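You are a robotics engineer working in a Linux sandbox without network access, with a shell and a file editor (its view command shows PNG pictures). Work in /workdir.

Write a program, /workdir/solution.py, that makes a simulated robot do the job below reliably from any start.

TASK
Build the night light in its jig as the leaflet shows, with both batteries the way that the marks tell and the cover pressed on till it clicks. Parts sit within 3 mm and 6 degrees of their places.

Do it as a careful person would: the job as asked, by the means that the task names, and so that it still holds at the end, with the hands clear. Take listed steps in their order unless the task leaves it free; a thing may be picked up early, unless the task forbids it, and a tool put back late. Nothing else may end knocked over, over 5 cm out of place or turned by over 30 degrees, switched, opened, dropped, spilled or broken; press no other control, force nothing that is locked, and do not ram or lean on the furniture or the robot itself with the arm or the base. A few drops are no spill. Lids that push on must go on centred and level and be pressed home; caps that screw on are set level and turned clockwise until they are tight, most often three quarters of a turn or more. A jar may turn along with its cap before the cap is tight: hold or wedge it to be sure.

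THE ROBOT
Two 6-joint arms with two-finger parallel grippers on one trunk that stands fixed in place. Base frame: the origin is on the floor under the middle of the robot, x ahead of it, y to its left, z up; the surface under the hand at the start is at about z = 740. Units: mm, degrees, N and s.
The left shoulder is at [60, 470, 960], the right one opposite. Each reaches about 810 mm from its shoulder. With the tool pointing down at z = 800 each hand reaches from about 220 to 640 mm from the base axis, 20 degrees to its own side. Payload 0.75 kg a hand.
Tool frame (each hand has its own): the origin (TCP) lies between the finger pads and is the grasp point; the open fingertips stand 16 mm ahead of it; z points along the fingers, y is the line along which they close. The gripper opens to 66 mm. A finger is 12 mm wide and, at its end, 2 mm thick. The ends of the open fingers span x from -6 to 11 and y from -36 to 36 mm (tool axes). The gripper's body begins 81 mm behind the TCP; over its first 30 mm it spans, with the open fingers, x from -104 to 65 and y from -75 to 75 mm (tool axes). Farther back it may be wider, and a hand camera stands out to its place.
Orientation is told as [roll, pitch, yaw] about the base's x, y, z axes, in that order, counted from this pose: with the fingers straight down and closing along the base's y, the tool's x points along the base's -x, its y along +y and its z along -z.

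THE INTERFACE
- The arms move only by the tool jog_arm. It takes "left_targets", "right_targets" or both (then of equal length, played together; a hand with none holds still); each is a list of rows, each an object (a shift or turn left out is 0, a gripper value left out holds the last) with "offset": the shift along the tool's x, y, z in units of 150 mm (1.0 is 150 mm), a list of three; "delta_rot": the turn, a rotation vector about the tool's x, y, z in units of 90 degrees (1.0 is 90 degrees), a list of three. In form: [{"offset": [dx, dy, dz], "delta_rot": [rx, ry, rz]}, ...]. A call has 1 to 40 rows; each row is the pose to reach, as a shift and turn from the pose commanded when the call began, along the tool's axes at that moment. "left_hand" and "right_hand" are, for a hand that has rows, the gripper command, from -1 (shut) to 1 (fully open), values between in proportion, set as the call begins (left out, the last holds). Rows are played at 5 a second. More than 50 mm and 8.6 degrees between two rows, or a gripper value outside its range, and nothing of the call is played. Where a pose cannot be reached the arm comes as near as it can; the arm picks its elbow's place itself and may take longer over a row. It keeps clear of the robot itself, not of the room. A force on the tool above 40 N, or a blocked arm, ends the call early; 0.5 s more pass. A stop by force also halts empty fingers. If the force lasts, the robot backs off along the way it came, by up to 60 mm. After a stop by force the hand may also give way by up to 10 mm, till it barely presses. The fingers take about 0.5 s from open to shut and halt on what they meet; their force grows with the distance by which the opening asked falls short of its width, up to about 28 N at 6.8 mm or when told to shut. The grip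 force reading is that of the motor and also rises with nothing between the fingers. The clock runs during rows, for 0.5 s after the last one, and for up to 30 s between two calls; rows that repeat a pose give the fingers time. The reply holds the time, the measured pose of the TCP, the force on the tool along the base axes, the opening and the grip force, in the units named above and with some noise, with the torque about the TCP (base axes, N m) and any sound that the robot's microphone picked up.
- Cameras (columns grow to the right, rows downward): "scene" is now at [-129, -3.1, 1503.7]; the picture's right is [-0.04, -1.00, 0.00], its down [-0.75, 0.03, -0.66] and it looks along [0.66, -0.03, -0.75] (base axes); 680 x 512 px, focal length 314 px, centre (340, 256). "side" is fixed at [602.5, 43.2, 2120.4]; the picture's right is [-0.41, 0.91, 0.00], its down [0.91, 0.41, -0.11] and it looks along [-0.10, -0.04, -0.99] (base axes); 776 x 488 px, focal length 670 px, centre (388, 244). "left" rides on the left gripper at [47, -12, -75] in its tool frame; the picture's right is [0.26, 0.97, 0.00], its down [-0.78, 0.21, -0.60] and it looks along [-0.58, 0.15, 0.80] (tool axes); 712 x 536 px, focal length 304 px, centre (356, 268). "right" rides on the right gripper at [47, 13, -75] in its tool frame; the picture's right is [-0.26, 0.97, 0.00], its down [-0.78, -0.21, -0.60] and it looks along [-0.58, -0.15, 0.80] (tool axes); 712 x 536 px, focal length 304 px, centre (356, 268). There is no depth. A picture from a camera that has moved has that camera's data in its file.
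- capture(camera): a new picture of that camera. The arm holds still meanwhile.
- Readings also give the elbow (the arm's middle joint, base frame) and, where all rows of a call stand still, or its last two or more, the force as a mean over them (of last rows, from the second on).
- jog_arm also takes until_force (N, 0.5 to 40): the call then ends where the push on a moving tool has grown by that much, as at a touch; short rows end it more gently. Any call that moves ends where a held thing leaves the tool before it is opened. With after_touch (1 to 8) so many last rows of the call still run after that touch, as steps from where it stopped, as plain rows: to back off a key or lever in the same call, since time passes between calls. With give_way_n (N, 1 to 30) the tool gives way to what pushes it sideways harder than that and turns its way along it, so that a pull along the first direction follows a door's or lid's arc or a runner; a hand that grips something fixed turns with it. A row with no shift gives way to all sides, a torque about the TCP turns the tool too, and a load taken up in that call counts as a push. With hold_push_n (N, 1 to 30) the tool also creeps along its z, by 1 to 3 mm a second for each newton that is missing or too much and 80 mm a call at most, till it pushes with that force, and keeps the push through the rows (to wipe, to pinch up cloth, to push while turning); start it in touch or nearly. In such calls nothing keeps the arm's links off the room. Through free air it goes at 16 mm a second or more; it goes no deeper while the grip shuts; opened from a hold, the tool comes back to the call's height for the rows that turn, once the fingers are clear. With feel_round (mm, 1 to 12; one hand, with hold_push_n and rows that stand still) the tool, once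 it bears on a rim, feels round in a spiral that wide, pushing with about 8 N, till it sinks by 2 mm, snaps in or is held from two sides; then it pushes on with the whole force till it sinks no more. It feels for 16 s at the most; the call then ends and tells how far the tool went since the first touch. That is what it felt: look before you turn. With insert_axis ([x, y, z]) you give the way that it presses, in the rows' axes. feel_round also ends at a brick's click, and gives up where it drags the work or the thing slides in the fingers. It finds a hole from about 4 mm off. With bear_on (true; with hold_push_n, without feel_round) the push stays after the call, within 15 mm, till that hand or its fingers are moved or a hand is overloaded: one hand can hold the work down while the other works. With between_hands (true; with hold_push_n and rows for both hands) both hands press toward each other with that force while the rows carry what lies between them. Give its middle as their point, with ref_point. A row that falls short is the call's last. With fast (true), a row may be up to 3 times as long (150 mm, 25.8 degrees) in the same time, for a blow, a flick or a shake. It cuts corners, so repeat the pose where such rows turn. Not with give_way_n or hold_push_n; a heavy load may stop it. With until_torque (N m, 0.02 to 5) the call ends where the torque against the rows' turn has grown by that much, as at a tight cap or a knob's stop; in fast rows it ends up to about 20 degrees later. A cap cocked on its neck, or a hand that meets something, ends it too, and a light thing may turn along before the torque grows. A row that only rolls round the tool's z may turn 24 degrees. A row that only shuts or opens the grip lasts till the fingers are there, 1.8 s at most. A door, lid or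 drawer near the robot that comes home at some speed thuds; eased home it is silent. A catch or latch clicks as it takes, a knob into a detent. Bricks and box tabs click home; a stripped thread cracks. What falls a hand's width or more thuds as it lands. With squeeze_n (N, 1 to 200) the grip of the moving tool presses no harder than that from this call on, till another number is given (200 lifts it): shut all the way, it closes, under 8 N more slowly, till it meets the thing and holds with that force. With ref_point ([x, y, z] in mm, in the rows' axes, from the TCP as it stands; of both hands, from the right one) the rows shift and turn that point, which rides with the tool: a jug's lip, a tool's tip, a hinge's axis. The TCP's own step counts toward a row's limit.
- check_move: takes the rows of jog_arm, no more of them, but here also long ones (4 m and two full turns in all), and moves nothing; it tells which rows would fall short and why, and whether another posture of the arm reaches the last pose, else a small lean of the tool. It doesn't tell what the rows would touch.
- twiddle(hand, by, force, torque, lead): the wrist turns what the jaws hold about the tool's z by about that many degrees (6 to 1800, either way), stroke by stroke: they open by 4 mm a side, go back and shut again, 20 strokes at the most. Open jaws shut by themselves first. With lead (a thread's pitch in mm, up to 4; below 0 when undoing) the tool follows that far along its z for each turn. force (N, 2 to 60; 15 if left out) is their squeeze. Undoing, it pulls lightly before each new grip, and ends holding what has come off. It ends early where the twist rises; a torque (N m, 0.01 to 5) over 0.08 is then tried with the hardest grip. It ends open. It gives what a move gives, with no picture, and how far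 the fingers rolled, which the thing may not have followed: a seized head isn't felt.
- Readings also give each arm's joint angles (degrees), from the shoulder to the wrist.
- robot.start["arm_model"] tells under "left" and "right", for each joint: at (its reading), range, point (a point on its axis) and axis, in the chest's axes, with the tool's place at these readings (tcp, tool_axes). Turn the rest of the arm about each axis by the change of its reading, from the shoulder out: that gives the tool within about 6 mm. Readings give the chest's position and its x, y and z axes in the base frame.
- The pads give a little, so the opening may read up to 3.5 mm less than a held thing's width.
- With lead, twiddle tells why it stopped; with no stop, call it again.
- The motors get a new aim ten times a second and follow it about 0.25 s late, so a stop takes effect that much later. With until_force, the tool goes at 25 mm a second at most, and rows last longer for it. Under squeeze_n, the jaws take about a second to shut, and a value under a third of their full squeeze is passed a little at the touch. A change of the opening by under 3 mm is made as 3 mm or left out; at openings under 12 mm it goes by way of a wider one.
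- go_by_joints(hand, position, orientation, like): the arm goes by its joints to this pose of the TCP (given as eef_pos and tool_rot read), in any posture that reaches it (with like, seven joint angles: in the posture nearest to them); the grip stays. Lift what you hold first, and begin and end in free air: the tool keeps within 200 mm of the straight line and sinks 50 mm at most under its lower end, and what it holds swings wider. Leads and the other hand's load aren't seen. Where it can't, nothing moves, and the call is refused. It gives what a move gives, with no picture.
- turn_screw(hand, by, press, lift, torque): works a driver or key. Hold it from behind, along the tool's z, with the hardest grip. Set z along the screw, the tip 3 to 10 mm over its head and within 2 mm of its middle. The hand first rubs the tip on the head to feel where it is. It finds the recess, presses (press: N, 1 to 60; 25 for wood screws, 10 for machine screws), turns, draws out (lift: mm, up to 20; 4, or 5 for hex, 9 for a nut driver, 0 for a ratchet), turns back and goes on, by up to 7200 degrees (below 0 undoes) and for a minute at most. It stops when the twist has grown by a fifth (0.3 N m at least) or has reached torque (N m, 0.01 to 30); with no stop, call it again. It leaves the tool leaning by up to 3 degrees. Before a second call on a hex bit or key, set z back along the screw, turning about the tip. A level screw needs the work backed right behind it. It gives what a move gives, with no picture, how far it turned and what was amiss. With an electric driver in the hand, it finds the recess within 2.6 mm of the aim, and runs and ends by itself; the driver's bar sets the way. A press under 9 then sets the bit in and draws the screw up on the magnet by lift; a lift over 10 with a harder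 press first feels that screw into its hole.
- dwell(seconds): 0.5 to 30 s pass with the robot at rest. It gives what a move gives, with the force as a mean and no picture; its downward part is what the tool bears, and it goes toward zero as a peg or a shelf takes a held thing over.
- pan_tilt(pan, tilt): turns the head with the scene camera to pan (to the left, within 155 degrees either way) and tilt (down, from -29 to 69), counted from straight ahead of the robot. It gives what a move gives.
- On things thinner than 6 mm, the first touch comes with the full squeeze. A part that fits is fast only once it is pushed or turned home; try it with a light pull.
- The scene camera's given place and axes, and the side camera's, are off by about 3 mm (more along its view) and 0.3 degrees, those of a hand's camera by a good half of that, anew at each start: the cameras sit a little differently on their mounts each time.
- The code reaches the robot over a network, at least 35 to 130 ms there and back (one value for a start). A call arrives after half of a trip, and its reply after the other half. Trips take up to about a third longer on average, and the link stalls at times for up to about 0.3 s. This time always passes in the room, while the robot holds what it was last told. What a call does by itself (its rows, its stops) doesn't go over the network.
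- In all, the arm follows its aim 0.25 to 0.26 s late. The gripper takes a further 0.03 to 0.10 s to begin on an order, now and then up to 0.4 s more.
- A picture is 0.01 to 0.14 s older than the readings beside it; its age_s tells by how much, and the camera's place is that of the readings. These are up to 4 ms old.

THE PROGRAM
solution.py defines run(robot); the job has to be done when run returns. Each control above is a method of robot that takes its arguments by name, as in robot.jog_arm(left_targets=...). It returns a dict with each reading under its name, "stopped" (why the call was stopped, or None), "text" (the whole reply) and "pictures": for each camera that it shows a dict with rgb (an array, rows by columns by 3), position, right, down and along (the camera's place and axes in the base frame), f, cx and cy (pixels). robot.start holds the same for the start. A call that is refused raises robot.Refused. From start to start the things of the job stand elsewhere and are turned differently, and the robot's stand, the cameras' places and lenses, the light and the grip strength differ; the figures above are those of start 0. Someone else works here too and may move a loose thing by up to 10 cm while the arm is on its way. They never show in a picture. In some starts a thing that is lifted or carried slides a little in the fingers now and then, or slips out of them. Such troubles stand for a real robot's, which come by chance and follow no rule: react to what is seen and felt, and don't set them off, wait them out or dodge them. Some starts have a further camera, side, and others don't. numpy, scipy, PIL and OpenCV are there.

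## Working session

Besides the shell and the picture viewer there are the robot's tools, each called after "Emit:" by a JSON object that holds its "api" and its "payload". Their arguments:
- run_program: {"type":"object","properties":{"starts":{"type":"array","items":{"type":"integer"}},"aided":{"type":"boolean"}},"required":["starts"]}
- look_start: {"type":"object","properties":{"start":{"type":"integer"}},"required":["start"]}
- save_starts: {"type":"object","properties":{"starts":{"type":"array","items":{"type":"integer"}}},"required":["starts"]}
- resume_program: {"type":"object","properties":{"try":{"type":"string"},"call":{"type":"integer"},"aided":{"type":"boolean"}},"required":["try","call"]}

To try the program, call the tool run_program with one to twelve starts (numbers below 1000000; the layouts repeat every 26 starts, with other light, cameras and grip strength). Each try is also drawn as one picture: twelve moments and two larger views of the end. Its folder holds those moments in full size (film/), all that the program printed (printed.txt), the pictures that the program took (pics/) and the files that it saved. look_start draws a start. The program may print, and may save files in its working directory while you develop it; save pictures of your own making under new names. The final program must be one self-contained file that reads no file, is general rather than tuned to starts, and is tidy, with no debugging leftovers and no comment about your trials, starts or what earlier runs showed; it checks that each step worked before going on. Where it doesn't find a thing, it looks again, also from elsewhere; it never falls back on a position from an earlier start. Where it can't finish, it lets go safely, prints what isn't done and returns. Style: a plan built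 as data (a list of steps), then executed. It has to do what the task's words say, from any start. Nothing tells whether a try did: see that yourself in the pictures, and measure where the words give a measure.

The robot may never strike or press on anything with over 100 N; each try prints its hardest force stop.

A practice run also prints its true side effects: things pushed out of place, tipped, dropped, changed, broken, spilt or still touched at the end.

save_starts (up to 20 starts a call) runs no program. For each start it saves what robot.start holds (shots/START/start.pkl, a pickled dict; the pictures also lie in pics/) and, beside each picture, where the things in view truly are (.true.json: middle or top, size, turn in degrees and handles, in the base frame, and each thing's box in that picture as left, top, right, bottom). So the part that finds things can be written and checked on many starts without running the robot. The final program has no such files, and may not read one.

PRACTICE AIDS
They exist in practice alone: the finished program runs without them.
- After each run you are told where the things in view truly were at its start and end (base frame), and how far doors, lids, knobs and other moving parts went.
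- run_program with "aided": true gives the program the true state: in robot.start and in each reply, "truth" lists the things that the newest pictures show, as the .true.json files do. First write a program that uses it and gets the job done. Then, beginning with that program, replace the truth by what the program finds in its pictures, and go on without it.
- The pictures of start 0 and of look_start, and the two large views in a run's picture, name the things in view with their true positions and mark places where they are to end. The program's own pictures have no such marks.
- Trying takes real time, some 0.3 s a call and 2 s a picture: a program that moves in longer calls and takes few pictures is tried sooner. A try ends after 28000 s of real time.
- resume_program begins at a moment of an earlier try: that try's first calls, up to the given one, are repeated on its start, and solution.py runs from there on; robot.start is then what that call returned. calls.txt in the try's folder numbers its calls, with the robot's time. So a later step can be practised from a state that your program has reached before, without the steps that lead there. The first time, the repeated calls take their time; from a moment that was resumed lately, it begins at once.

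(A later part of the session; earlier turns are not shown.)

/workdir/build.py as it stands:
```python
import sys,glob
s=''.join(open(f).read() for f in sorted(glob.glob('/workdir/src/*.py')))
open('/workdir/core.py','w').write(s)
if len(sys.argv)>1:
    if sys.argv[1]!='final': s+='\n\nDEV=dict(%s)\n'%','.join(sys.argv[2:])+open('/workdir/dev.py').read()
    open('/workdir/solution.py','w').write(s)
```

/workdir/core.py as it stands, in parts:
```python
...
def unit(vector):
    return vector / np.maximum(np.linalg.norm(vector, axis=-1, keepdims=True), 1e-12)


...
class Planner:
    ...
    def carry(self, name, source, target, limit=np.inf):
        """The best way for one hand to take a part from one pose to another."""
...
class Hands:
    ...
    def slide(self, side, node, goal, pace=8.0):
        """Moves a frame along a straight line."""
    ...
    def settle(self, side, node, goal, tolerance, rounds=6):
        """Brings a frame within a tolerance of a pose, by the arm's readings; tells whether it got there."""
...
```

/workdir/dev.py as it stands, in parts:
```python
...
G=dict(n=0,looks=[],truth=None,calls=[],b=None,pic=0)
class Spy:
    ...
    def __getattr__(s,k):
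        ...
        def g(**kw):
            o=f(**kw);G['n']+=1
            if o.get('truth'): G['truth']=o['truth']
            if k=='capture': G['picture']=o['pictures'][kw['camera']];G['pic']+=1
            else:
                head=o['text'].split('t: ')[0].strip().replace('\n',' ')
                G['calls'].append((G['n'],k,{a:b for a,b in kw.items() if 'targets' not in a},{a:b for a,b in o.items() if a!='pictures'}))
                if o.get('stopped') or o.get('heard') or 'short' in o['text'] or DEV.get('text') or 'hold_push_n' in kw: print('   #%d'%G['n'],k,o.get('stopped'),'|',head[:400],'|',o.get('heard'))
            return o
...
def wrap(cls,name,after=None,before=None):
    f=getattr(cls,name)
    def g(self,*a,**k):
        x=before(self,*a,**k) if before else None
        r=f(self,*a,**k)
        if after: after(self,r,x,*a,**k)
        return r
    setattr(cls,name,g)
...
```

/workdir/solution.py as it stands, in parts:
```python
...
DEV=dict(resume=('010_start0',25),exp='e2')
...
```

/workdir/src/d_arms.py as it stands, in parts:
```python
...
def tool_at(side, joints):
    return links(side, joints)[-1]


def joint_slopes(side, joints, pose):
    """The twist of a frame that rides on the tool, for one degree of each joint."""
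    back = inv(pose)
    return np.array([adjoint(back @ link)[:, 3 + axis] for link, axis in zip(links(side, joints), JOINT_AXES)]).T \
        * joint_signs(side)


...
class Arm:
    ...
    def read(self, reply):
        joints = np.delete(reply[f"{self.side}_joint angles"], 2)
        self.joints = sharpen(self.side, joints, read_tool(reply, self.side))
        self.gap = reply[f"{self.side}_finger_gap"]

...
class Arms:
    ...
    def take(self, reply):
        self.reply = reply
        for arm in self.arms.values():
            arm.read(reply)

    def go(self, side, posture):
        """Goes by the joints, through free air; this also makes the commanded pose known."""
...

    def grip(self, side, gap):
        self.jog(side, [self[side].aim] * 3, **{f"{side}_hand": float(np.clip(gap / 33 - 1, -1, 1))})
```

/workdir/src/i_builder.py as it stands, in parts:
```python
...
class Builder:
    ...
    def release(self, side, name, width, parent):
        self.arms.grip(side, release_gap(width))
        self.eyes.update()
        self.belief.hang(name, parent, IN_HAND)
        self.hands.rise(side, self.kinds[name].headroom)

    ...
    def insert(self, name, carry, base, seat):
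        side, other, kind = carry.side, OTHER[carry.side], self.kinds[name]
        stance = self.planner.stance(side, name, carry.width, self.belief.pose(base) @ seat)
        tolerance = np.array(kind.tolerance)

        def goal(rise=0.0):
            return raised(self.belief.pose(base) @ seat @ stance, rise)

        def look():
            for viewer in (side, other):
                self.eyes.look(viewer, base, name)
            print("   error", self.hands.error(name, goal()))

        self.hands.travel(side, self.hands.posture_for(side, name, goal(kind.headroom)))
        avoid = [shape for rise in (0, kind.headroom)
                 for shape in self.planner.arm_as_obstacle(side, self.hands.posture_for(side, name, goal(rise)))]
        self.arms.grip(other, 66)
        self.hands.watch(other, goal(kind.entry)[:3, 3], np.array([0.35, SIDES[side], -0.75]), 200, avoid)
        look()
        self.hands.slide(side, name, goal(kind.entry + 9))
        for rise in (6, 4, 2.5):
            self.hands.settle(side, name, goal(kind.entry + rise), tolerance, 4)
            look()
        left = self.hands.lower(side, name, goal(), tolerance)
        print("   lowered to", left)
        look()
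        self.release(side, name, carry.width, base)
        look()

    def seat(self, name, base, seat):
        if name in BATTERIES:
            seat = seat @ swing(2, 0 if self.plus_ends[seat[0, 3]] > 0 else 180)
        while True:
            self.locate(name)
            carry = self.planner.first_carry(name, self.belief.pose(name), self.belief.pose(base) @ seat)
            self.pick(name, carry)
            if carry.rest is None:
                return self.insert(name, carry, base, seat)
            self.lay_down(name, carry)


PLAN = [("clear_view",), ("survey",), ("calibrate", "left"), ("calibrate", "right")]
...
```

View /workdir/v/m.png

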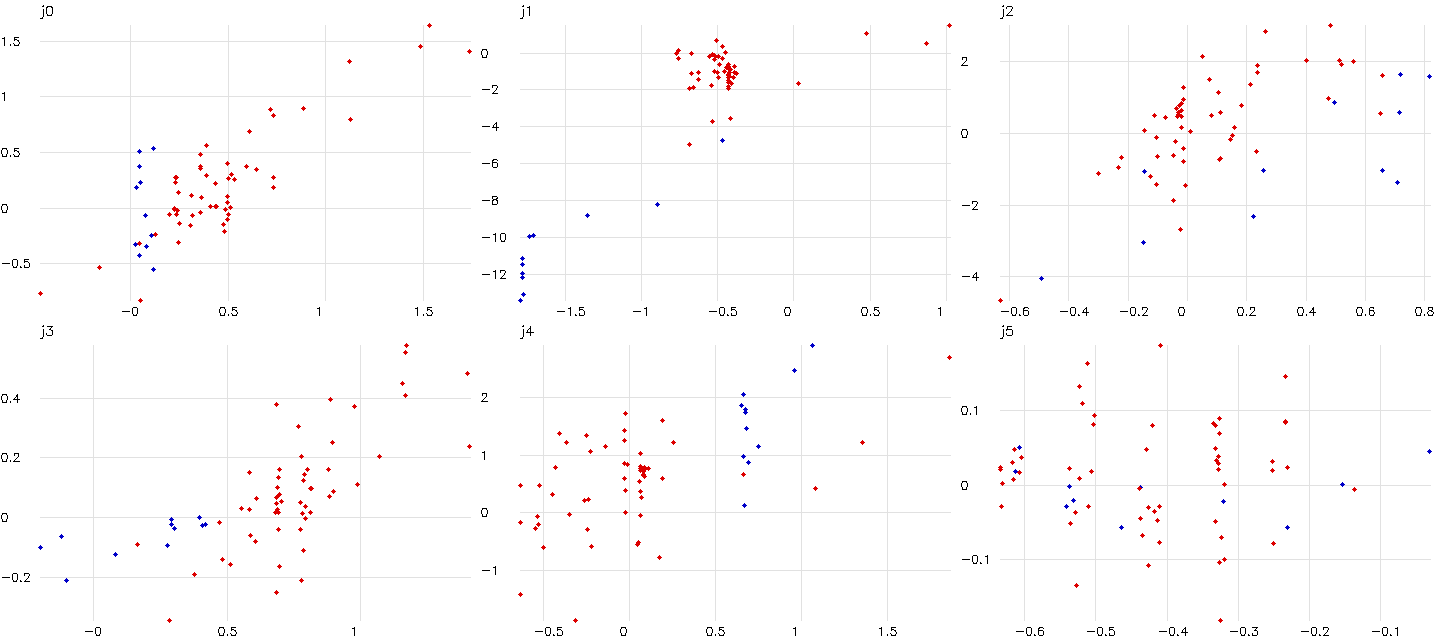

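```bash
cd /workdir && python - <<'E'
s=open('src/d_arms.py').read()
s=s.replace('''    def grip(self, side, gap):''','''    def push(self, side, force, seconds, **options):
        """Bears down with a force, along the way in which the shoulder yields; the commanded pose is then unknown."""
        arm = self[side]
        axis = unit(joint_slopes(side, arm.joints, tool_at(side, arm.joints))[:3, 1])
        rows = [{"offset": [0, 0, 0], "delta_rot": [0, 0, 0]}] * int(5 * seconds)
        self.take(self.robot.jog_arm(**{f"{side}_targets": rows}, hold_push_n=force, insert_axis=axis.tolist(), **options))

    def relax(self, side):
        """Takes the load off an arm where it stands."""
        self[side].drag = np.zeros(6)
        self.go(side, self[side].joints)

    def grip(self, side, gap):''')
open('src/d_arms.py','w').write(s)
s=open('src/i_builder.py').read()
a=s.index("        self.hands.slide(side, name, goal(kind.entry + 9))");z=s.index("    def seat(")
s=s[:a]+'''        self.hands.slide(side, name, goal(kind.entry + 12))
        for rise in (8, 5, 3):
            self.hands.settle(side, name, goal(kind.entry + rise), tolerance * [1, 1, 2.5, 1, 1, 1], 4)
            look()
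        self.arms.push(side, 3, 3)
        look()
        self.arms.push(side, 12, 2, feel_round=4)
        look()
        if name == "cover":
            self.arms.push(side, 25, 4)
            look()
        self.arms.relax(side)
        look()
        self.release(side, name, carry.width, base)
        look()

'''+s[z:]
open('src/i_builder.py','w').write(s)
E
cat > dev_extra.py <<'E'
if DEV.get('until'): del PLAN[DEV['until']:]
if DEV.get('skip'): PLAN[:]=[p for i,p in enumerate(PLAN) if i not in DEV['skip']]
for _n in ('seat','pick','insert','lay_down','release','press','locate'):
    if hasattr(Builder,_n): wrap(Builder,_n,None,lambda s,*a,_n=_n,**k:print('==' if _n in('seat','press') else ' -',_n,a[0] if a else '','#%d'%G['n']))
def _say(s,r,x,side,*a,**k):
    o=s.reply;print('   push/relax',a,k,'moved',tool_at(side,s[side].joints)[:3,3]-x,'F',o[side+'_ft_force'],'|',' '.join(l for l in o['text'].split('\n') if not l.startswith(('left','right','t:','chest','head'))))
for _n in ('push','relax'): wrap(Arms,_n,_say,lambda s,side,*a,**k:tool_at(side,s[side].joints)[:3,3])
E
sed -i "s/ or 'hold_push_n' in kw: print/: print/" dev.py
python build.py dev "skip=(4,5)"
```

```text
(no output)
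```

Emit:
{"api": "run_program", "payload": {"starts": [0,3,10], "aided": true}}

```text
start 0: the program ran to its end; ended at 392 s after 250 calls; force stops 0; side effects: none; picture: runs/015_start0/film.png
truly, at the start (base frame, mm): light bar middle [550.0, 260.0, 759.0], turned -90.0 degrees; meadow pane middle [485.0, -250.0, 776.0], turned -90.0 degrees; mountain pane middle [550.0, -250.0, 795.0], turned -90.0 degrees; sun pane middle [615.0, -250.0, 814.0], turned -90.0 degrees; battery middle [443.0, 81.0, 747.0], turned 162.0 degrees; battery middle [453.0, 10.0, 747.0], turned -8.0 degrees; wooden cover middle [620.0, 260.0, 769.0], turned -89.0 degrees
truly, at the end (base frame, mm): light bar middle [540.0, 0.0, 777.0], turned 90.0 degrees; meadow pane middle [553.0, 0.0, 815.0], turned 90.0 degrees; mountain pane middle [541.0, 1.0, 834.0], turned 90.0 degrees; sun pane middle [615.0, -250.0, 814.0], turned -90.0 degrees; battery middle [443.0, 81.0, 747.0], turned 162.0 degrees; battery middle [453.0, 10.0, 747.0], turned -8.0 degrees; wooden cover middle [540.0, 0.0, 775.0], turned -90.0 degrees; night light chassis middle [540.0, 0.0, 764.0], turned -90.0 degrees; leaflet middle [876.0, -5.0, 873.0], turned -82.0 degrees
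0.08 -0.03  0.3 ] F [16.8, 10.6, 0.6] | 
 look 91 (#243) right
    cover True share 0.76 of 107 surprise 0.9 moved [ 0.2 -0.1 -0.  -0.1 -0.  -0. ] vs truth [ 1.6 -4.3 -2.2] -0.3
    mountain pane True share 0.89 of 42 surprise 0.3 moved [-0.   0.1 -0.   0.  -0.   0. ] vs truth [ 1.3 -4.1 -3.7] -0.4
 look 92 (#244) left
    cover True share 0.97 of 94 surprise 0.5 moved [ 0.1 -0.  -0.1 -0.1  0.1  0. ] vs truth [ 1.7 -4.2 -2.2] -0.3
    mountain pane True share 0.70 of 45 surprise 0.2 moved [-0.   0.   0.1  0.1  0.  -0. ] vs truth [ 1.3 -4.1 -3.7] -0.5
   error [-1.08  0.44  0.64  0.54  0.3   0.16]
 - release right #244
 look 93 (#247) right
    cover True share 0.87 of 157 surprise 0.7 moved [ 0.2 -0.  -0.1 -0.   0.  -0. ] vs truth [ 1.7 -4.1 -2.2] -0.3
    mountain pane True share 0.82 of 51 surprise 0.4 moved [ 0.5 -0.1  0.   0.4  0.4 -0.2] vs truth [ 1.1 -4.5 -3.5] -0.3
 look 94 (#248) left
    cover True share 0.99 of 91 surprise 0.3 moved [ 0.  -0.1 -0.1 -0.  -0.   0. ] vs truth [ 1.7 -4.1 -2.3] -0.3
    mountain pane True share 0.76 of 60 surprise 0.7 moved [ 0.6 -0.2  0.2 -0.1 -0.9 -0. ] vs truth [ 1.2 -4.6 -3.4] -0.4
   error [-0.45  0.16  0.29  0.3   0.31  0.05]
== seat sun pane #248
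 - locate sun pane #248
   travel #249 right [ 572. -265.  872.] q [24. 35. 77. -8. 54. 28.] short [-0.11  0.1   0.6   0.04 -0.22 -0.04]
 look 95 (#250) right
    sun pane True share 0.98 of 47 surprise 0.9 moved [-0.   0.5 -0.3 -0.2  0.  -0.1] vs truth [ 0.9 -4.  -2.3] -0.3
   plan sun pane NONE (0 s)
 - pick sun pane #250
Traceback (most recent call last):
  File "solution.py", line 1631, in run
    try: (resumed if 'resume' in DEV else _run)(Spy(robot))
         ~~~~~~~~~~~~~~~~~~~~~~~~~~~~~~~~~~~~~~^^^^^^^^^^^^
  File "solution.py", line 1542, in run
    getattr(builder, action)(*details)
    ~~~~~~~~~~~~~~~~~~~~~~~~^^^^^^^^^^
  File "solution.py", line 1577, in g
    r=f(self,*a,**k)
  File "solution.py", line 1527, in seat
    self.pick(name, carry)
    ~~~~~~~~~^^^^^^^^^^^^^
  File "solution.py", line 1577, in g
    r=f(self,*a,**k)
  File "solution.py", line 1448, in pick
    side, hand, kind = carry.side, f"{carry.side} hand", self.kinds[name]
                       ^^^^^^^^^^
AttributeError: 'NoneType' object has no attribute 'side'

left offsets [-0.14  0.18  0.13  1.29 -1.42  1.  ] mount [ 0.96  0.05 -1.21  0.13  0.03 -0.09]
right offsets [ 0.61  0.38 -0.08 -2.59 -0.14  0.71] mount [ 0.34  1.64 -0.61  0.11 -0.14  0.17]
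calls 250 pictures 96 real 837 cpu 27

start 3: the program ran to its end; ended at 316 s after 202 calls; force stops 0; side effects: lamp meadow is still touched; picture: runs/015_start3/film.png
truly, at the start (base frame, mm): light bar middle [550.0, 160.0, 759.0], turned -90.0 degrees; meadow pane middle [485.0, -350.0, 776.0], turned -90.0 degrees; mountain pane middle [550.0, -350.0, 795.0], turned -90.0 degrees; sun pane middle [615.0, -350.0, 814.0], turned -90.0 degrees; battery middle [423.0, 218.0, 752.0], turned -3.0 degrees; battery middle [365.0, -81.0, 747.0], turned 43.0 degrees; wooden cover middle [680.0, 274.0, 765.0], turned -27.0 degrees; night light chassis middle [540.0, -100.0, 764.0], turned -90.0 degrees
truly, at the end (base frame, mm): light bar middle [598.0, -79.0, 751.0], turned -90.0 degrees; meadow pane middle [483.0, -351.0, 825.0], turned -90.0 degrees; mountain pane middle [550.0, -350.0, 795.0], turned -90.0 degrees; sun pane middle [615.0, -350.0, 814.0], turned -90.0 degrees; battery middle [423.0, 218.0, 752.0], turned -3.0 degrees; battery middle [365.0, -81.0, 747.0], turned 43.0 degrees; wooden cover middle [533.0, -99.0, 777.0], turned 90.0 degrees; night light chassis middle [540.0, -100.0, 764.0], turned -90.0 degrees; leaflet middle [793.0, -189.0, 873.0], turned -92.0 degrees
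0.3 moved [0. 0. 0. 0. 0. 0.] vs truth [ 0.4  0.5 -1.7] 0.2
    cover True share 0.94 of 303 surprise 2.1 moved [-0.3 -0.3 -0.7 -0.4 -0.2 -0.1] vs truth [ 0.5  1.  -3.8] 0.2
   error [ 1.32  4.5  -2.22 -5.88  0.58 -0.01]
== seat meadow pane #184
 - locate meadow pane #184
   travel #185 right [ 457. -380.  877.] q [  7.  13. 113.  18.  46.  55.] short [-0.17  0.43  0.81  0.49 -0.04 -0.48]
 look 63 (#186) right
    meadow pane True share 0.89 of 132 surprise 2.1 moved [-0.3 -2.4 -0.4 -1.3 -0.1  0.2] vs truth [ 1.2  1.3 -1.5] 0.2
   plan meadow pane right w3/20 cost 0.3 along -0 z 29 lean -6 cam up roll 0/0  (0 s)
 - pick meadow pane #186
   travel #188 right [ 484. -352.  832.] q [13. 27. 96.  7. 57. 98.] short [-0.25 -0.77 -0.08  0.4   0.11 -0.03]
 look 64 (#189) right
    meadow pane True share 0.70 of 97 surprise 0.2 moved [ 0.3  0.4 -0.3  0.1 -0.5 -0.2] vs truth [ 1.5  1.1 -1.8] 0.1
   settle right hand False in 3 err [-1.86 -2.12  2.38 -0.42 -0.17  0.15]
 look 65 (#193) right
    meadow pane True share 0.71 of 96 surprise 0.1 moved [ 0.2  0.1 -0.4  0.3 -0.5  0.1] vs truth [ 1.5  1.2 -2.2] 0.2
   settle right hand True in 1 err [ 0.1   0.29 -0.87 -1.85  0.02  0.49]
 look 66 (#196) right
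    meadow pane True share 0.77 of 87 surprise 0.8 moved [ 3.2 -0.1 -2.1  0.5  4.4 -0.3] vs truth [ 1.1 -4.4 -4.3] -0.2
   settle right hand True in 3 err [-0.49 -0.26 -0.23 -1.32  0.23  0.09]
   gap 1.9
 look 67 (#202) right
    meadow pane False share 0.96 of 132 surprise 6.4 moved [0. 0. 0. 0. 0. 0.] vs truth [ 1.8 -5.1 -3.8] -0.2
   TROUBLE #202 the meadow pane is not in the hand
Traceback (most recent call last):
  File "solution.py", line 1631, in run
    try: (resumed if 'resume' in DEV else _run)(Spy(robot))
         ~~~~~~~~~~~~~~~~~~~~~~~~~~~~~~~~~~~~~~^^^^^^^^^^^^
  File "solution.py", line 1542, in run
    getattr(builder, action)(*details)
    ~~~~~~~~~~~~~~~~~~~~~~~~^^^^^^^^^^
  File "solution.py", line 1577, in g
    r=f(self,*a,**k)
  File "solution.py", line 1527, in seat
    self.pick(name, carry)
    ~~~~~~~~~^^^^^^^^^^^^^
  File "solution.py", line 1577, in g
    r=f(self,*a,**k)
  File "solution.py", line 1470, in pick
    raise Trouble(f"the {name} is not in the hand")
<run_path>.Trouble: the meadow pane is not in the hand

left offsets [ 0.12  0.91 -0.43 -2.31  0.81 -1.34] mount [ 1.87  1.43 -5.85  0.26 -0.33 -0.56]
right offsets [ 0.09  0.41 -0.2   0.45 -0.63 -3.87] mount [ 0.91 -0.17 -1.3  -0.03  0.08 -0.01]
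calls 202 pictures 68 real 585 cpu 29

start 10: the program ran to its end; ended at 201 s after 151 calls; force stops 0; side effects: none; picture: runs/015_start10/film.png
truly, at the start (base frame, mm): light bar middle [550.0, 260.0, 759.0], turned -90.0 degrees; meadow pane middle [485.0, -250.0, 776.0], turned -90.0 degrees; mountain pane middle [550.0, -250.0, 795.0], turned -90.0 degrees; sun pane middle [615.0, -250.0, 814.0], turned -90.0 degrees; battery middle [442.0, 35.0, 747.0], turned 23.0 degrees; battery middle [420.0, 221.0, 752.0], turned -5.0 degrees; wooden cover middle [618.0, 288.0, 769.0], turned 96.0 degrees; night light chassis middle [540.0, 0.0, 764.0], turned -90.0 degrees
truly, at the end (base frame, mm): light bar middle [541.0, 0.0, 777.0], turned 90.0 degrees; meadow pane middle [483.0, -237.0, 782.0], turned -89.0 degrees; mountain pane middle [550.0, -250.0, 795.0], turned -90.0 degrees; sun pane middle [615.0, -250.0, 814.0], turned -90.0 degrees; battery middle [442.0, 35.0, 747.0], turned 23.0 degrees; battery middle [420.0, 221.0, 752.0], turned -5.0 degrees; wooden cover middle [540.0, -1.0, 775.0], turned 90.0 degrees; night light chassis middle [540.0, -1.0, 764.0], turned -90.0 degrees; leaflet middle [796.0, 56.0, 873.0], turned -92.0 degrees
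-0.  -0.2] vs truth [ 1.2 -5.  -2.4] -0.6
   settle right hand False in 3 err [ 0.07  1.45 -0.99  0.44 -0.07 -0.05]
 look 55 (#141) right
    meadow pane True share 0.71 of 159 surprise 0.6 moved [-0.   0.1  0.   0.2 -0.  -0. ] vs truth [ 1.2 -5.  -2.4] -0.7
   settle right hand True in 3 err [ 0.58 -0.69  0.1   1.07 -0.45  0.  ]
 look 56 (#146) right
    meadow pane True share 0.86 of 192 surprise 0.9 moved [-0.   0.1 -0.   0.3 -0.   0. ] vs truth [ 1.1 -5.  -2.5] -0.7
   settle right hand True in 3 err [ 0.74 -0.59 -0.36  0.42 -0.05  0.08]
   gap 1.7
   #151 jog_arm stopped in row 7 (right hand): the held thing left the tool; the commanded pose is now the measured one |  | None
   TROUBLE #151 the right arm was stopped: stopped in row 7 (right hand): the held thing left the tool; the commanded pose is now the measured one
Traceback (most recent call last):
  File "solution.py", line 1631, in run
    try: (resumed if 'resume' in DEV else _run)(Spy(robot))
         ~~~~~~~~~~~~~~~~~~~~~~~~~~~~~~~~~~~~~~^^^^^^^^^^^^
  File "solution.py", line 1542, in run
    getattr(builder, action)(*details)
    ~~~~~~~~~~~~~~~~~~~~~~~~^^^^^^^^^^
  File "solution.py", line 1577, in g
    r=f(self,*a,**k)
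  File "solution.py", line 1527, in seat
    self.pick(name, carry)
    ~~~~~~~~~^^^^^^^^^^^^^
  File "solution.py", line 1577, in g
    r=f(self,*a,**k)
  File "solution.py", line 1468, in pick
    self.hands.rise(side, kind.headroom)
    ~~~~~~~~~~~~~~~^^^^^^^^^^^^^^^^^^^^^
  File "solution.py", line 1342, in rise
    self.slide(side, side, raised(self.belief.pose(side), height), pace)
    ~~~~~~~~~~^^^^^^^^^^^^^^^^^^^^^^^^^^^^^^^^^^^^^^^^^^^^^^^^^^^^^^^^^^
  File "solution.py", line 1338, in slide
    self.arms.follow(side, postures - self.belief.local[side])
    ~~~~~~~~~~~~~~~~^^^^^^^^^^^^^^^^^^^^^^^^^^^^^^^^^^^^^^^^^^
  File "solution.py", line 736, in follow
    self.jog(side, tool_at(side, commands[first:first + 40]))
    ~~~~~~~~^^^^^^^^^^^^^^^^^^^^^^^^^^^^^^^^^^^^^^^^^^^^^^^^^
  File "solution.py", line 757, in jog
    raise Trouble(f"the {side} arm was stopped: {self.reply['stopped']}")
<run_path>.Trouble: the right arm was stopped: stopped in row 7 (right hand): the held thing left the tool; the commanded pose is now the measured one

left offsets [-0.23  0.57 -0.47  2.17 -2.22 -0.64] mount [ 0.68  1.05 -0.43 -0.21  0.11 -0.04]
right offsets [-0.44  0.38  0.07 -1.08 -0.03 -4.17] mount [-0.65  1.32  0.03 -0.06 -0.03  0.08]
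calls 151 pictures 57 real 401 cpu 20
```

```bash
cd /workdir && cat > sh.sh <<'E'
#!/bin/bash
grep -v -e '^ look' -e 'hand True' -e '^$' runs/$1*/printed.txt | grep -v -E "True share" | cut -c1-${2:-260}
E
chmod +x sh.sh; ./sh.sh 015_start0 | sed -n '18,200p'
```

```text
 - locate light bar #22
   travel #23 left [546. 295. 844.] q [14. 37. 77. 18. 63. 36.] short [-0.07 -0.04 -0.08 -0.01 -0.37  0.07]
   plan light bar left w36/47 cost 6.0 along -30 z 4 lean 30 cam up roll -6/0  (1 s)
 - pick light bar #24
   travel #26 left [553. 214. 799.] q [ 37.  64.  40. -27.  90. -49.] short [-0.14  0.68 -0.65 -0.    0.39 -0.05]
   settle left hand False in 3 err [ 0.64  0.93 -1.33  0.42  0.73 -0.11]
   gap 35.0
 - insert light bar #37
   travel #39 left [546.  35. 821.] q [ 34.  64.  34.  28.  68. 117.] short [ 0.14  0.05  0.48 -0.09  0.35 -0.16]
   travel #41 right [520. -65. 880.] q [ 37.  39.  72.  18.  40. -54.] short [-0.24  0.01  0.18  0.31 -0.28 -0.43]
   error [ -0.01  -7.38 -30.55  -0.43   0.39  -0.47]
   settle light bar False in 4 err [ 0.35  1.08  3.17  0.35 -0.67  0.07]
   error [  2.08   0.63 -11.24   2.73  -3.62   0.47]
   settle light bar False in 4 err [ 2.02  3.22  6.53  4.75 -1.73  0.25]
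   error [ 0.95  4.   -8.81  5.23 -0.55  0.17]
   settle light bar False in 4 err [-1.17 -2.54 -0.44  4.44  0.22 -0.07]
   error [ -1.79  -2.31 -12.34   4.46   0.34  -0.09]
   push/relax (3, 3) {} moved [ -1.53   0.63 -14.09] F [12.1, -7.1, 6.9] | 
   error [-1.3  -1.17  1.71  4.23  0.2  -0.28]
   push/relax (12, 2) {'feel_round': 4} moved [ 0.05  0.14 -2.63] F [8.9, -2.0, 10.9] | the left tool went since the first touch: [0.0, 0.2, -2.7]
   error [-0.42 -1.22  1.94  4.25  0.02 -0.23]
   push/relax () {} moved [0.15 0.19 0.05] F [3.4, -0.7, -0.1] | 
   error [-0.42 -1.2   1.89  4.28  0.02 -0.22]
 - release left #71
   error [-0.21 -0.68  1.79  3.9  -0.17 -0.48]
== seat cover #75
 - locate cover #75
   travel #76 left [600. 280. 833.] q [16. 44. 67. 13. 58. 90.] short [ 0.18 -0.31  0.35  0.05 -0.21  0.17]
   plan cover left w56/66 cost 1.1 along 13 z 23 lean -42 cam up roll 0/0  (0 s)
 - pick cover #77
   travel #79 left [620. 282. 822.] q [ 6. 56. 54. 45. 71. 81.] short [ 0.01 -0.08 -0.39  0.08 -0.09 -0.07]
   gap 55.4
 - insert cover #91
   travel #93 left [539.  21. 829.] q [ 33.  59.  48.  44.  56. 103.] short [-0.23 -0.16  0.24  0.38 -0.22 -0.15]
   travel #95 right [507. -92. 883.] q [ 36.  34.  81.  21.  38. -58.] short [-0.16  0.45 -0.74 -0.15  0.22 -0.01]
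   error [  0.29  -1.98 -46.24  -0.42   0.4    0.42]
   settle cover False in 4 err [-0.58 -0.23  2.76 -0.28  0.2   0.02]
   error [ -0.42  -0.5  -12.07  -0.43   0.21   0.04]
   settle cover False in 4 err [-0.78  0.01 -1.65 -0.4   0.16 -0.  ]
   error [ -0.53  -0.4  -13.48  -0.44   0.17   0.06]
   settle cover True in 2 err [ 0.07  0.29 -1.02 -0.56 -0.07 -0.04]
   error [  0.21  -0.09 -10.83  -0.57  -0.02  -0.02]
   push/relax (3, 3) {} moved [ 0.47 -0.1  -9.2 ] F [4.1, -1.9, 6.1] | 
   error [ 0.54  0.69 -1.88 -0.05 -0.31 -0.32]
   #118 jog_arm stopped in row 10 (left hand): it sank and bears again, or is held from two sides; the commanded pose is now the measured one |  | None
   push/relax (12, 2) {'feel_round': 4} moved [ 0.87 -1.12 -2.67] F [2.1, -0.5, 1.5] | the left tool went since the first touch: [0.7, -1.1, -2.7] stopped in row 10 (left hand): it sank and bears again, or is held from two sides; the commanded pose is now the 
   error [ 0.02  1.17 -1.65 -0.41  0.02  0.17]
   #121 jog_arm None |  | snap
   push/relax (25, 4) {} moved [-0.77 -3.28 -7.19] F [-5.6, 8.9, 26.3] | heard: snap
    jig False share 0.37 of 133 surprise 0.1 moved [0. 0. 0. 0. 0. 0.] vs truth [ 0.  -3.1 -1.5] -0.3
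   error [ 0.27  1.21 -0.54  0.36 -0.11  0.11]
   push/relax () {} moved [0.2  0.38 0.33] F [-1.9, 0.5, -1.1] | 
   error [-0.16  1.1  -0.5   0.18 -0.09  0.13]
 - release left #126
   error [ 0.17  0.98 -0.58  0.48 -0.15  0.09]
== seat meadow pane #130
 - locate meadow pane #130
   travel #131 right [ 471. -241.  847.] q [ 35.  28.  94. -19.  52. -44.] short [-0.    0.93 -0.46 -0.29 -0.37  0.07]
   plan meadow pane right w3/20 cost 2.7 along -18 z 37 lean 36 cam up roll 0/0  (0 s)
 - pick meadow pane #132
   travel #134 right [ 482. -226.  842.] q [ 40.  53.  55. -26.  98. -48.] short [ 0.02  0.44 -1.01 -0.35  0.1  -0.15]
   settle right hand False in 3 err [ 0.21 -0.88 -1.36  1.36 -0.57  0.13]
   settle right hand False in 3 err [ 0.53 -0.55 -2.59  0.21  0.25  0.04]
   gap 1.8
 - insert meadow pane #150
   travel #153 right [558. -35. 884.] q [ 33.  51.  52.  37.  52. 103.] short [ 0.28  0.73 -0.63 -0.72  0.71  0.69]
   travel #155 left [540. 121. 887.] q [ 23.  42.  71.  54.  58. -14.] short [-0.15  0.11 -0.12  0.31 -0.17 -0.51]
   error [  2.5   19.65 -52.75  10.47  -5.14   2.4 ]
   settle meadow pane False in 4 err [-0.99  0.66 -1.6  -0.47  1.26 -0.32]
    jig False share 0.39 of 94 surprise 0.5 moved [0. 0. 0. 0. 0. 0.] vs truth [ 0.2 -3.2 -1.4] -0.3
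   error [  1.47   2.8  -15.22  -1.83   2.99  -1.12]
   settle meadow pane False in 4 err [ 1.25 -1.31  4.65 -2.24 -0.32  0.01]
   error [  1.4   -1.55 -12.03  -2.07  -0.27  -0.02]
   settle meadow pane False in 4 err [-1.08 -0.19  1.17 -2.05  0.    0.17]
   error [ -0.92  -0.32 -13.59  -2.05   0.18   0.13]
   push/relax (3, 3) {} moved [ 0.35  2.48 -4.39] F [5.7, 3.0, 5.9] | 
   error [-4.81  0.55 -9.6  -1.39  1.84  0.15]
   push/relax (12, 2) {'feel_round': 4} moved [-5.27 -8.67 -5.44] F [16.9, 13.7, 6.2] | the right tool went since the first touch: [-5.5, -7.5, -2.6]
   error [-0.33  0.53 -7.01  2.71  6.45 -0.05]
   push/relax () {} moved [0.32 0.55 0.88] F [-11.3, -6.1, 0.7] | 
   error [ 0.06  1.37 -7.2   2.24  6.11  0.04]
 - release right #185
   error [-0.76  0.13 -0.96  0.76  0.28  0.17]
== seat mountain pane #189
 - locate mountain pane #189
   travel #190 right [ 502. -305.  848.] q [ 11.  21. 108.  42.  36.  79.] short [ 0.05 -1.28 -0.01  0.53  0.28  0.07]
   plan mountain pane right w3/20 cost 6.5 along 2 z 69 lean 36 cam up roll 4/0  (0 s)
 - pick mountain pane #191
   travel #194 right [ 545. -242.  864.] q [ 36.  59.  36. -31. 103. -55.] short [-0.27 -1.88  1.6   0.07 -0.57  0.16]
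   settle right hand False in 3 err [  6.15  -1.35 -10.62   1.85  -1.24   0.53]
   settle right hand False in 3 err [ 1.55 -1.19 -3.38  2.46 -1.23  0.14]
   settle right hand False in 3 err [-0.7  -0.73  1.79  0.5  -0.16 -0.02]
   gap 1.8
 - insert mountain pane #210
   travel #212 right [541. -15. 918.] q [ 35.  59.  29.  30.  72. 121.] short [ 0.05  0.58 -0.54 -0.04  0.34 -0.2 ]
   travel #214 left [530. 122. 893.] q [ 23.  40.  75.  55.  56. -16.] short [ 0.09  0.5   0.14  0.16 -0.29 -0.3 ]
   error [  1.27   1.24 -53.56   0.18  -0.08   0.53]
   settle mountain pane False in 4 err [-0.87  2.86  0.72  0.12 -0.05  0.1 ]
   error [ -0.82   3.06 -19.05   0.26   0.03   0.14]
   settle mountain pane False in 4 err [ 0.15  1.2   3.66 -0.44 -0.03  0.18]
   error [  0.5    1.33 -13.08  -0.28  -0.06   0.17]
   settle mountain pane False in 4 err [-0.07  0.44  0.73 -0.51  0.34  0.04]
   error [ -0.63   0.53 -14.13  -0.29   0.69   0.07]
   push/relax (3, 3) {} moved [  1.43   0.4  -14.28] F [11.3, 6.9, 7.0] | 
   error [-0.1   0.47  0.35 -0.06  0.27  0.12]
   push/relax (12, 2) {'feel_round': 4} moved [-0.68  1.01 -0.36] F [3.5, 2.4, 7.8] | the right tool went since the first touch: [-1.1, 1.2, -0.8]
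   error [-1.3   0.39  0.84  0.65  0.21  0.12]
   push/relax () {} moved [-0.08 -0.03  0.3 ] F [16.8, 10.6, 0.6] | 
   error [-1.08  0.44  0.64  0.54  0.3   0.16]
 - release right #244
   error [-0.45  0.16  0.29  0.3   0.31  0.05]
== seat sun pane #248
 - locate sun pane #248
   travel #249 right [ 572. -265.  872.] q [24. 35. 77. -8. 54. 28.] short [-0.11  0.1   0.6   0.04 -0.22 -0.04]
   plan sun pane NONE (0 s)
 - pick sun pane #250
Traceback (most recent call last):
  File "solution.py", line 1631, in run
    try: (resumed if 'resume' in DEV else _run)(Spy(robot))
         ~~~~~~~~~~~~~~~~~~~~~~~~~~~~~~~~~~~~~~^^^^^^^^^^^^
  File "solution.py", line 1542, in run
    getattr(builder, action)(*details)
    ~~~~~~~~~~~~~~~~~~~~~~~~^^^^^^^^^^
  File "solution.py", line 1577, in g
    r=f(self,*a,**k)
  File "solution.py", line 1527, in seat
    self.pick(name, carry)
    ~~~~~~~~~^^^^^^^^^^^^^
  File "solution.py", line 1577, in g
    r=f(self,*a,**k)
  File "solution.py", line 1448, in pick
    side, hand, kind = carry.side, f"{carry.side} hand", self.kinds[name]
                       ^^^^^^^^^^
AttributeError: 'NoneType' object has no attribute 'side'
left offsets [-0.14  0.18  0.13  1.29 -1.42  1.  ] mount [ 0.96  0.05 -1.21  0.13  0.03 -0.09]
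right offsets [ 0.61  0.38 -0.08 -2.59 -0.14  0.71] mount [ 0.34  1.64 -0.61  0.11 -0.14  0.17]
calls 250 pictures 96 real 837 cpu 27
```

```bash
cd /workdir && ./sh.sh 015_start10 | sed -n '18,200p' | grep -v -e '^  File' -e '^    [~a-z]' ; ./sh.sh 015_start3 | sed -n '18,200p'| grep -v -e '^  File' 
```

```text
 - locate light bar #22
   travel #23 left [540. 254. 849.] q [ 29.  36.  79. -16.  58. -33.] short [-0.18 -0.25 -0.07  0.04 -0.19 -0.17]
   plan light bar left w36/47 cost 8.4 along -55 z -0 lean 18 cam up roll -3/2  (3 s)
 - pick light bar #24
   travel #26 left [557. 191. 795.] q [ 35.  63.  38. -16.  86. -53.] short [-0.08  0.14  0.01 -0.35  0.15  0.1 ]
   settle left hand False in 3 err [ 0.11 -1.39  0.   -0.34 -0.1   0.23]
   settle left hand False in 3 err [ 0.14  0.49 -1.37 -0.44 -0.39  0.09]
   gap 34.8
 - insert light bar #41
   travel #42 left [545.  58. 811.] q [ 36.  66.  28.  15.  75. 123.] short [ 0.05 -0.02 -0.35 -0.06  0.25 -0.08]
   travel #44 right [522. -67. 878.] q [ 37.  39.  72.  18.  41. -54.] short [-0.04  0.14 -0.61 -0.36  0.22  0.37]
   error [  0.41   1.7  -24.79   1.6   -1.     0.34]
   settle light bar False in 4 err [ 1.78  3.56 -1.37  0.95  0.2  -0.03]
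   error [  1.82   2.24 -18.49   1.1   -0.28  -0.08]
   settle light bar True in 3 err [-0.07 -0.03  0.86  0.81 -0.02  0.24]
   error [  0.25  -1.13 -13.2    0.78  -0.33   0.17]
   settle light bar False in 4 err [ 1.26  2.2   3.74  1.26 -0.63  0.31]
   error [ 1.56  0.99 -8.59  1.23 -0.91  0.21]
   push/relax (3, 3) {} moved [ 1.19 -1.59 -2.78] F [4.4, -2.0, 6.6] | 
   error [-0.26 -1.5  -7.45  0.62 -0.08 -0.23]
   #68 jog_arm stopped in row 10 (left hand): it sank and bears again, or is held from two sides; the commanded pose is now the measured one |  | None
   push/relax (12, 2) {'feel_round': 4} moved [-1.36 -1.11 -9.86] F [3.8, -3.3, 0.8] | the left tool went since the first touch: [-0.7, -0.8, -9.0] stopped in row 10 (left hand): it sank and bears again, or is held from two sides; the commanded pose is now the
   error [-1.21 -0.64  1.41 -0.11 -0.04 -0.34]
   push/relax () {} moved [-0.46 -0.35 -0.33] F [-3.7, 3.3, -1.3] | 
   error [-1.11 -0.61  1.45 -0.1  -0.23 -0.29]
 - release left #73
   error [-0.84 -0.79  2.08  3.65 -0.29 -0.22]
== seat cover #77
 - locate cover #77
   travel #78 left [602. 318. 838.] q [12. 41. 72. 14. 57. 85.] short [ 0.04 -0.46  1.21  0.09  0.12  0.04]
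   plan cover left w56/66 cost 1.3 along 13 z 23 lean -42 cam up roll 0/0  (0 s)
 - pick cover #79
   travel #81 left [624. 310. 825.] q [ 3. 53. 61. 46. 67. 80.] short [ 0.05 -0.01 -0.09  0.15  0.32  0.05]
   gap 55.4
 - insert cover #95
   travel #96 left [544.  23. 827.] q [ 32.  61.  43.  42.  60. 105.] short [-0.27  0.21 -0.62  0.49  0.48  0.05]
   travel #98 right [516. -95. 886.] q [ 36.  34.  80.  21.  38. -58.] short [ 0.55  0.28  0.06 -0.8  -0.06  0.7 ]
   error [ -1.25  -2.47 -46.24  -0.71   0.45   0.24]
   settle cover False in 4 err [ 0.5   2.13  0.64  0.47  0.37 -0.24]
   error [ -0.17   2.71 -14.68  -0.02   0.3   -0.26]
   settle cover True in 1 err [0.17 0.   0.28 0.09 0.56 0.29]
   error [ -0.51   0.31 -11.98  -0.08   0.55   0.22]
   settle cover False in 4 err [-0.09  0.53  2.88  0.26  0.79 -0.  ]
   error [-0.93  0.99 -7.37  0.09  0.7  -0.06]
   push/relax (3, 3) {} moved [-1.14 -1.71 -6.23] F [1.2, -0.1, 6.2] | 
   error [ 0.3   1.03 -2.01  0.52 -0.01 -0.24]
   push/relax (12, 2) {'feel_round': 4} moved [-1.99 -0.32 -1.9 ] F [-5.1, 4.3, 11.9] | the left tool went since the first touch: [-0.9, 0.9, -1.9]
   error [-1.46  0.12 -1.68  0.44  0.01 -0.35]
   #123 jog_arm None |  | snap
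   push/relax (25, 4) {} moved [-0.41 -3.85 -7.76] F [1.9, 0.5, 28.0] | heard: snap
   error [-0.44  1.19 -0.44  0.33  0.13 -0.13]
   push/relax () {} moved [-0.62 -1.43 -0.86] F [4.3, -2.7, -1.8] | 
   error [ 0.06  1.15 -0.16  0.25 -0.04 -0.07]
 - release left #128
   error [ 0.47  0.86 -0.9   0.11 -0.02 -0.14]
== seat meadow pane #132
 - locate meadow pane #132
   travel #133 right [ 474. -235.  845.] q [ 36.  29.  94. -18.  52. -44.] short [ 0.18  0.52 -0.37 -0.21  0.43 -0.02]
   plan meadow pane right w3/20 cost 3.2 along -28 z 35 lean 36 cam up roll 0/0  (0 s)
 - pick meadow pane #134
   travel #136 right [ 486. -217.  838.] q [ 41.  55.  50. -26. 100. -48.] short [ 0.22  0.15 -0.72 -0.36  0.22 -0.24]
   settle right hand False in 3 err [ 0.07  1.45 -0.99  0.44 -0.07 -0.05]
   gap 1.7
   #151 jog_arm stopped in row 7 (right hand): the held thing left the tool; the commanded pose is now the measured one |  | None
   TROUBLE #151 the right arm was stopped: stopped in row 7 (right hand): the held thing left the tool; the commanded pose is now the measured one
Traceback (most recent call last):
<run_path>.Trouble: the right arm was stopped: stopped in row 7 (right hand): the held thing left the tool; the commanded pose is now the measured one
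left offsets [-0.23  0.57 -0.47  2.17 -2.22 -0.64] mount [ 0.68  1.05 -0.43 -0.21  0.11 -0.04]
right offsets [-0.44  0.38  0.07 -1.08 -0.03 -4.17] mount [-0.65  1.32  0.03 -0.06 -0.03  0.08]
calls 151 pictures 57 real 401 cpu 20
 - locate light bar #22
   travel #23 left [539. 199. 839.] q [24. 43. 68. 16. 64. 48.] short [-0.18  0.18 -0.7  -0.08  0.29  0.35]
   plan light bar left w36/47 cost 1.6 along -0 z 2 lean -6 cam up roll 0/0 REST [340.  60.] -90 (4 s)
 - pick light bar #24
   travel #26 left [548. 157. 794.] q [ 31.  55.  52.   5.  70. 120.] short [-0.17 -0.37  0.47  0.35 -0.46 -0.11]
   gap 34.9
 - lay_down light bar #38
   travel #39 left [337.  62. 787.] q [ 54.  39.  86.   4.  51. 142.] short [-0.34  0.18 -0.3   0.06  0.24 -0.36]
 - release left #41
 - locate light bar #43
   travel #44 left [327.  92. 829.] q [ 50.  25. 103.  16.  40. 109.] short [-0.21  0.01  0.34  0.1  -0.12 -0.46]
   plan light bar right w36/47 cost 4.8 along -7 z 3 lean 12 cam up roll 0/0  (1 s)
 - pick light bar #45
   travel #48 right [338.  44. 782.] q [ 59.  53.  60.   7.  58. 146.] short [-0.17  0.19 -0.8  -0.11  0.34  0.52]
   settle right hand False in 3 err [ 1.36  0.93 -1.07  0.14  0.92  0.01]
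   gap 34.9
 - insert light bar #62
   travel #63 right [ 543. -117.  814.] q [ 33.  56.  46.   9.  72. 120.] short [ 0.23 -0.28  0.41 -0.22 -0.05  0.4 ]
   travel #65 left [532.   6. 822.] q [31. 61. 59. 79. 52. 12.] short [ 0.02  0.45 -0.46  0.43  0.08 -0.14]
    jig False share 0.31 of 247 surprise 2.4 moved [0. 0. 0. 0. 0. 0.] vs truth [ 1.5 -0.8 -2.3] 1.0
   error [ -3.1    0.3  -14.16  -0.64  -3.24  -0.34]
   settle light bar False in 4 err [ 0.86 -1.68 -0.05 -0.52  0.27 -0.09]
    jig False share 0.38 of 260 surprise 2.3 moved [0. 0. 0. 0. 0. 0.] vs truth [ 1.1 -1.  -2.4] 0.9
   error [  2.07  -0.82 -18.54  -0.35   0.06  -0.08]
   settle light bar False in 4 err [-0.49  0.72  0.93 -0.63  0.39  0.1 ]
    jig False share 0.38 of 248 surprise 2.2 moved [0. 0. 0. 0. 0. 0.] vs truth [ 1.  -1.  -2.5] 0.9
   error [  0.09   0.55 -13.23  -0.66   0.28   0.11]
   settle light bar False in 4 err [ 0.35 -1.98  3.3  -0.97  0.06  0.07]
    jig False share 0.45 of 241 surprise 2.1 moved [0. 0. 0. 0. 0. 0.] vs truth [ 0.8 -1.1 -2.6] 0.8
   error [ 1.1  -1.71 -9.59 -0.81 -0.04  0.12]
   push/relax (3, 3) {} moved [ 0.07  0.26 -9.2 ] F [2.8, 2.2, 4.8] | 
    jig False share 0.43 of 255 surprise 1.9 moved [0. 0. 0. 0. 0. 0.] vs truth [ 0.7 -1.1 -2.6] 0.8
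   error [ 0.99 -1.   -1.27  0.05  0.88  0.21]
   #90 jog_arm stopped in row 10 (right hand): it sank and bears again, or is held from two sides; the commanded pose is now the measured one |  | None
   push/relax (12, 2) {'feel_round': 4} moved [ 1.23  3.91 -5.95] F [-3.2, -2.7, -0.1] | the right tool went since the first touch: [1.6, 3.4, -6.1] stopped in row 10 (right hand): it sank and bears again, or is held from two sides; the commanded pose is now t
   error [-2.6   1.47  1.79  0.62  4.49 -0.15]
   push/relax () {} moved [0.45 0.66 0.5 ] F [-1.2, 0.1, -1.4] | 
   error [-3.03  2.18 -0.25  0.75  4.48 -0.06]
 - release right #95
    light bar False share 0.29 of 560 surprise 3.2 moved [0. 0. 0. 0. 0. 0.] vs truth [-24.5 -12.6  11.4] -0.2
    light bar False share 0.17 of 286 surprise 2.6 moved [0. 0. 0. 0. 0. 0.] vs truth [-24.7 -13.   12.3] -0.2
   error [-2.77  2.29 -1.57  0.91  4.21 -0.12]
== seat cover #99
 - locate cover #99
   travel #100 left [663. 276. 847.] q [ 20.  56.  43.  -6.  66. -58.] short [ 0.28  1.06 -0.36  0.56  0.33  0.27]
   plan cover left w56/66 cost 1.7 along -10 z 28 lean -30 cam up roll 0/0 REST [340.  60.] -90 (1 s)
 - pick cover #101
   travel #104 left [682. 281. 830.] q [ 13.  52.  57.  22.  44. 157.] short [ 0.17  0.73 -0.29 -0.07  0.04 -0.27]
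   settle left hand False in 3 err [ 0.59  0.39  0.07  2.58 -0.42  0.14]
   settle left hand False in 3 err [ 3.44  0.45 -1.42  0.61  0.72  0.17]
   gap 55.7
 - lay_down cover #119
   travel #121 left [337.  58. 819.] q [ 61.  60.  41. -14. 105. -30.] short [-0.57  0.06 -1.49  0.62  0.99  0.41]
 - release left #123
 - locate cover #125
   travel #126 left [348.  69. 831.] q [54. 37. 80. -0. 63. -6.] short [ 0.08  0.76 -0.69  0.31  0.15 -0.2 ]
   plan cover right w56/66 cost 0.2 along -1 z 22 lean -18 cam up roll 0/0  (0 s)
 - pick cover #127
   travel #130 right [338.  60. 824.] q [ 59.  48.  63.  12.  55. 143.] short [-0.07  0.06  0.17 -0.03  0.35  0.21]
   settle right hand False in 3 err [ 2.67  0.74 -2.98 -1.09  1.41  0.01]
   gap 55.4
 - insert cover #146
   travel #147 right [ 542. -109.  832.] q [ 32.  55.  47.  16.  71. 118.] short [ 0.32  0.19 -0.58 -0.1   0.31  0.28]
   travel #149 left [523.  17. 853.] q [33. 53. 58. 52. 52. 15.] short [-0.43  0.27 -0.13  0.58  0.13 -0.51]
    jig False share 0.46 of 50 surprise 0.2 moved [0. 0. 0. 0. 0. 0.] vs truth [ 0.8  0.7 -1.6] 0.3
    jig False share 0.49 of 167 surprise 0.4 moved [0. 0. 0. 0. 0. 0.] vs truth [ 0.8  0.7 -1.6] 0.3
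   error [ -0.03   0.21 -40.63   1.3    0.09   0.05]
   settle cover True in 2 err [ 0.16 -0.06  0.43 -0.04  0.21 -0.02]
   error [  0.79  -0.04 -14.65   0.01  -1.22   0.04]
   settle cover False in 4 err [-1.04  0.45  3.48  0.22 -0.65  0.1 ]
    jig False share 0.33 of 52 surprise 0.4 moved [0. 0. 0. 0. 0. 0.] vs truth [ 0.8  1.7 -1.6] 0.3
   error [ -4.7    0.43 -11.27  -0.21   0.03   0.15]
   settle cover False in 4 err [ 1.95  4.81  2.39 -0.16  0.13 -0.34]
    jig False share 0.14 of 59 surprise 0.1 moved [0. 0. 0. 0. 0. 0.] vs truth [ 1.8  0.7 -1.7] 0.3
   error [ 1.65  4.11 -7.76 -0.26  0.2  -0.33]
   push/relax (3, 3) {} moved [-0.38  1.6  -1.79] F [2.4, 2.0, 5.1] | 
    jig False share 0.35 of 52 surprise 0.2 moved [0. 0. 0. 0. 0. 0.] vs truth [ 0.7  0.6 -1.7] 0.3
    jig False share 0.31 of 14 surprise 0.0 moved [0. 0. 0. 0. 0. 0.] vs truth [ 0.7  0.6 -1.7] 0.3
   error [ 2.99  2.65 -6.52 -2.21  0.14 -0.22]
   #172 jog_arm stopped in row 10 (right hand): it sank and bears again, or is held from two sides; the commanded pose is now the measured one |  | None
   push/relax (12, 2) {'feel_round': 4} moved [-5.91 -2.95 -5.41] F [3.9, 2.1, 2.3] | the right tool went since the first touch: [-5.4, -3.7, -4.9] stopped in row 10 (right hand): it sank and bears again, or is held from two sides; the commanded pose is now th
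    jig False share 0.42 of 86 surprise 1.0 moved [0. 0. 0. 0. 0. 0.] vs truth [ 0.6  1.6 -1.7] 0.3
    jig False share 0.13 of 57 surprise 0.2 moved [0. 0. 0. 0. 0. 0.] vs truth [ 0.6  1.6 -1.7] 0.3
   error [ 0.3   6.78 -2.74 -5.17  0.37 -1.03]
   push/relax (25, 4) {} moved [ 1.79  3.66 -6.19] F [-4.8, -4.8, 25.4] | 
    jig False share 0.22 of 20 surprise 0.1 moved [0. 0. 0. 0. 0. 0.] vs truth [ 0.4  0.4 -1.7] 0.2
   error [ 2.41  5.2  -2.09 -5.26  0.39 -0.02]
   push/relax () {} moved [-0.2   0.11 -0.09] F [-2.1, -3.7, 2.3] | 
    jig False share 0.25 of 18 surprise 0.0 moved [0. 0. 0. 0. 0. 0.] vs truth [ 0.4  0.4 -1.7] 0.2
   error [ 2.17  5.29 -2.03 -5.25  0.46 -0.  ]
 - release right #180
    jig False share 0.34 of 30 surprise 0.3 moved [0. 0. 0. 0. 0. 0.] vs truth [ 0.4  0.5 -1.7] 0.2
   error [ 1.32  4.5  -2.22 -5.88  0.58 -0.01]
== seat meadow pane #184
 - locate meadow pane #184
   travel #185 right [ 457. -380.  877.] q [  7.  13. 113.  18.  46.  55.] short [-0.17  0.43  0.81  0.49 -0.04 -0.48]
   plan meadow pane right w3/20 cost 0.3 along -0 z 29 lean -6 cam up roll 0/0  (0 s)
 - pick meadow pane #186
   travel #188 right [ 484. -352.  832.] q [13. 27. 96.  7. 57. 98.] short [-0.25 -0.77 -0.08  0.4   0.11 -0.03]
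   settle right hand False in 3 err [-1.86 -2.12  2.38 -0.42 -0.17  0.15]
   gap 1.9
    meadow pane False share 0.96 of 132 surprise 6.4 moved [0. 0. 0. 0. 0. 0.] vs truth [ 1.8 -5.1 -3.8] -0.2
   TROUBLE #202 the meadow pane is not in the hand
Traceback (most recent call last):
<run_path>.Trouble: the meadow pane is not in the hand
left offsets [ 0.12  0.91 -0.43 -2.31  0.81 -1.34] mount [ 1.87  1.43 -5.85  0.26 -0.33 -0.56]
right offsets [ 0.09  0.41 -0.2   0.45 -0.63 -3.87] mount [ 0.91 -0.17 -1.3  -0.03  0.08 -0.01]
calls 202 pictures 68 real 585 cpu 29
```

View /workdir/runs/015_start0/film.png

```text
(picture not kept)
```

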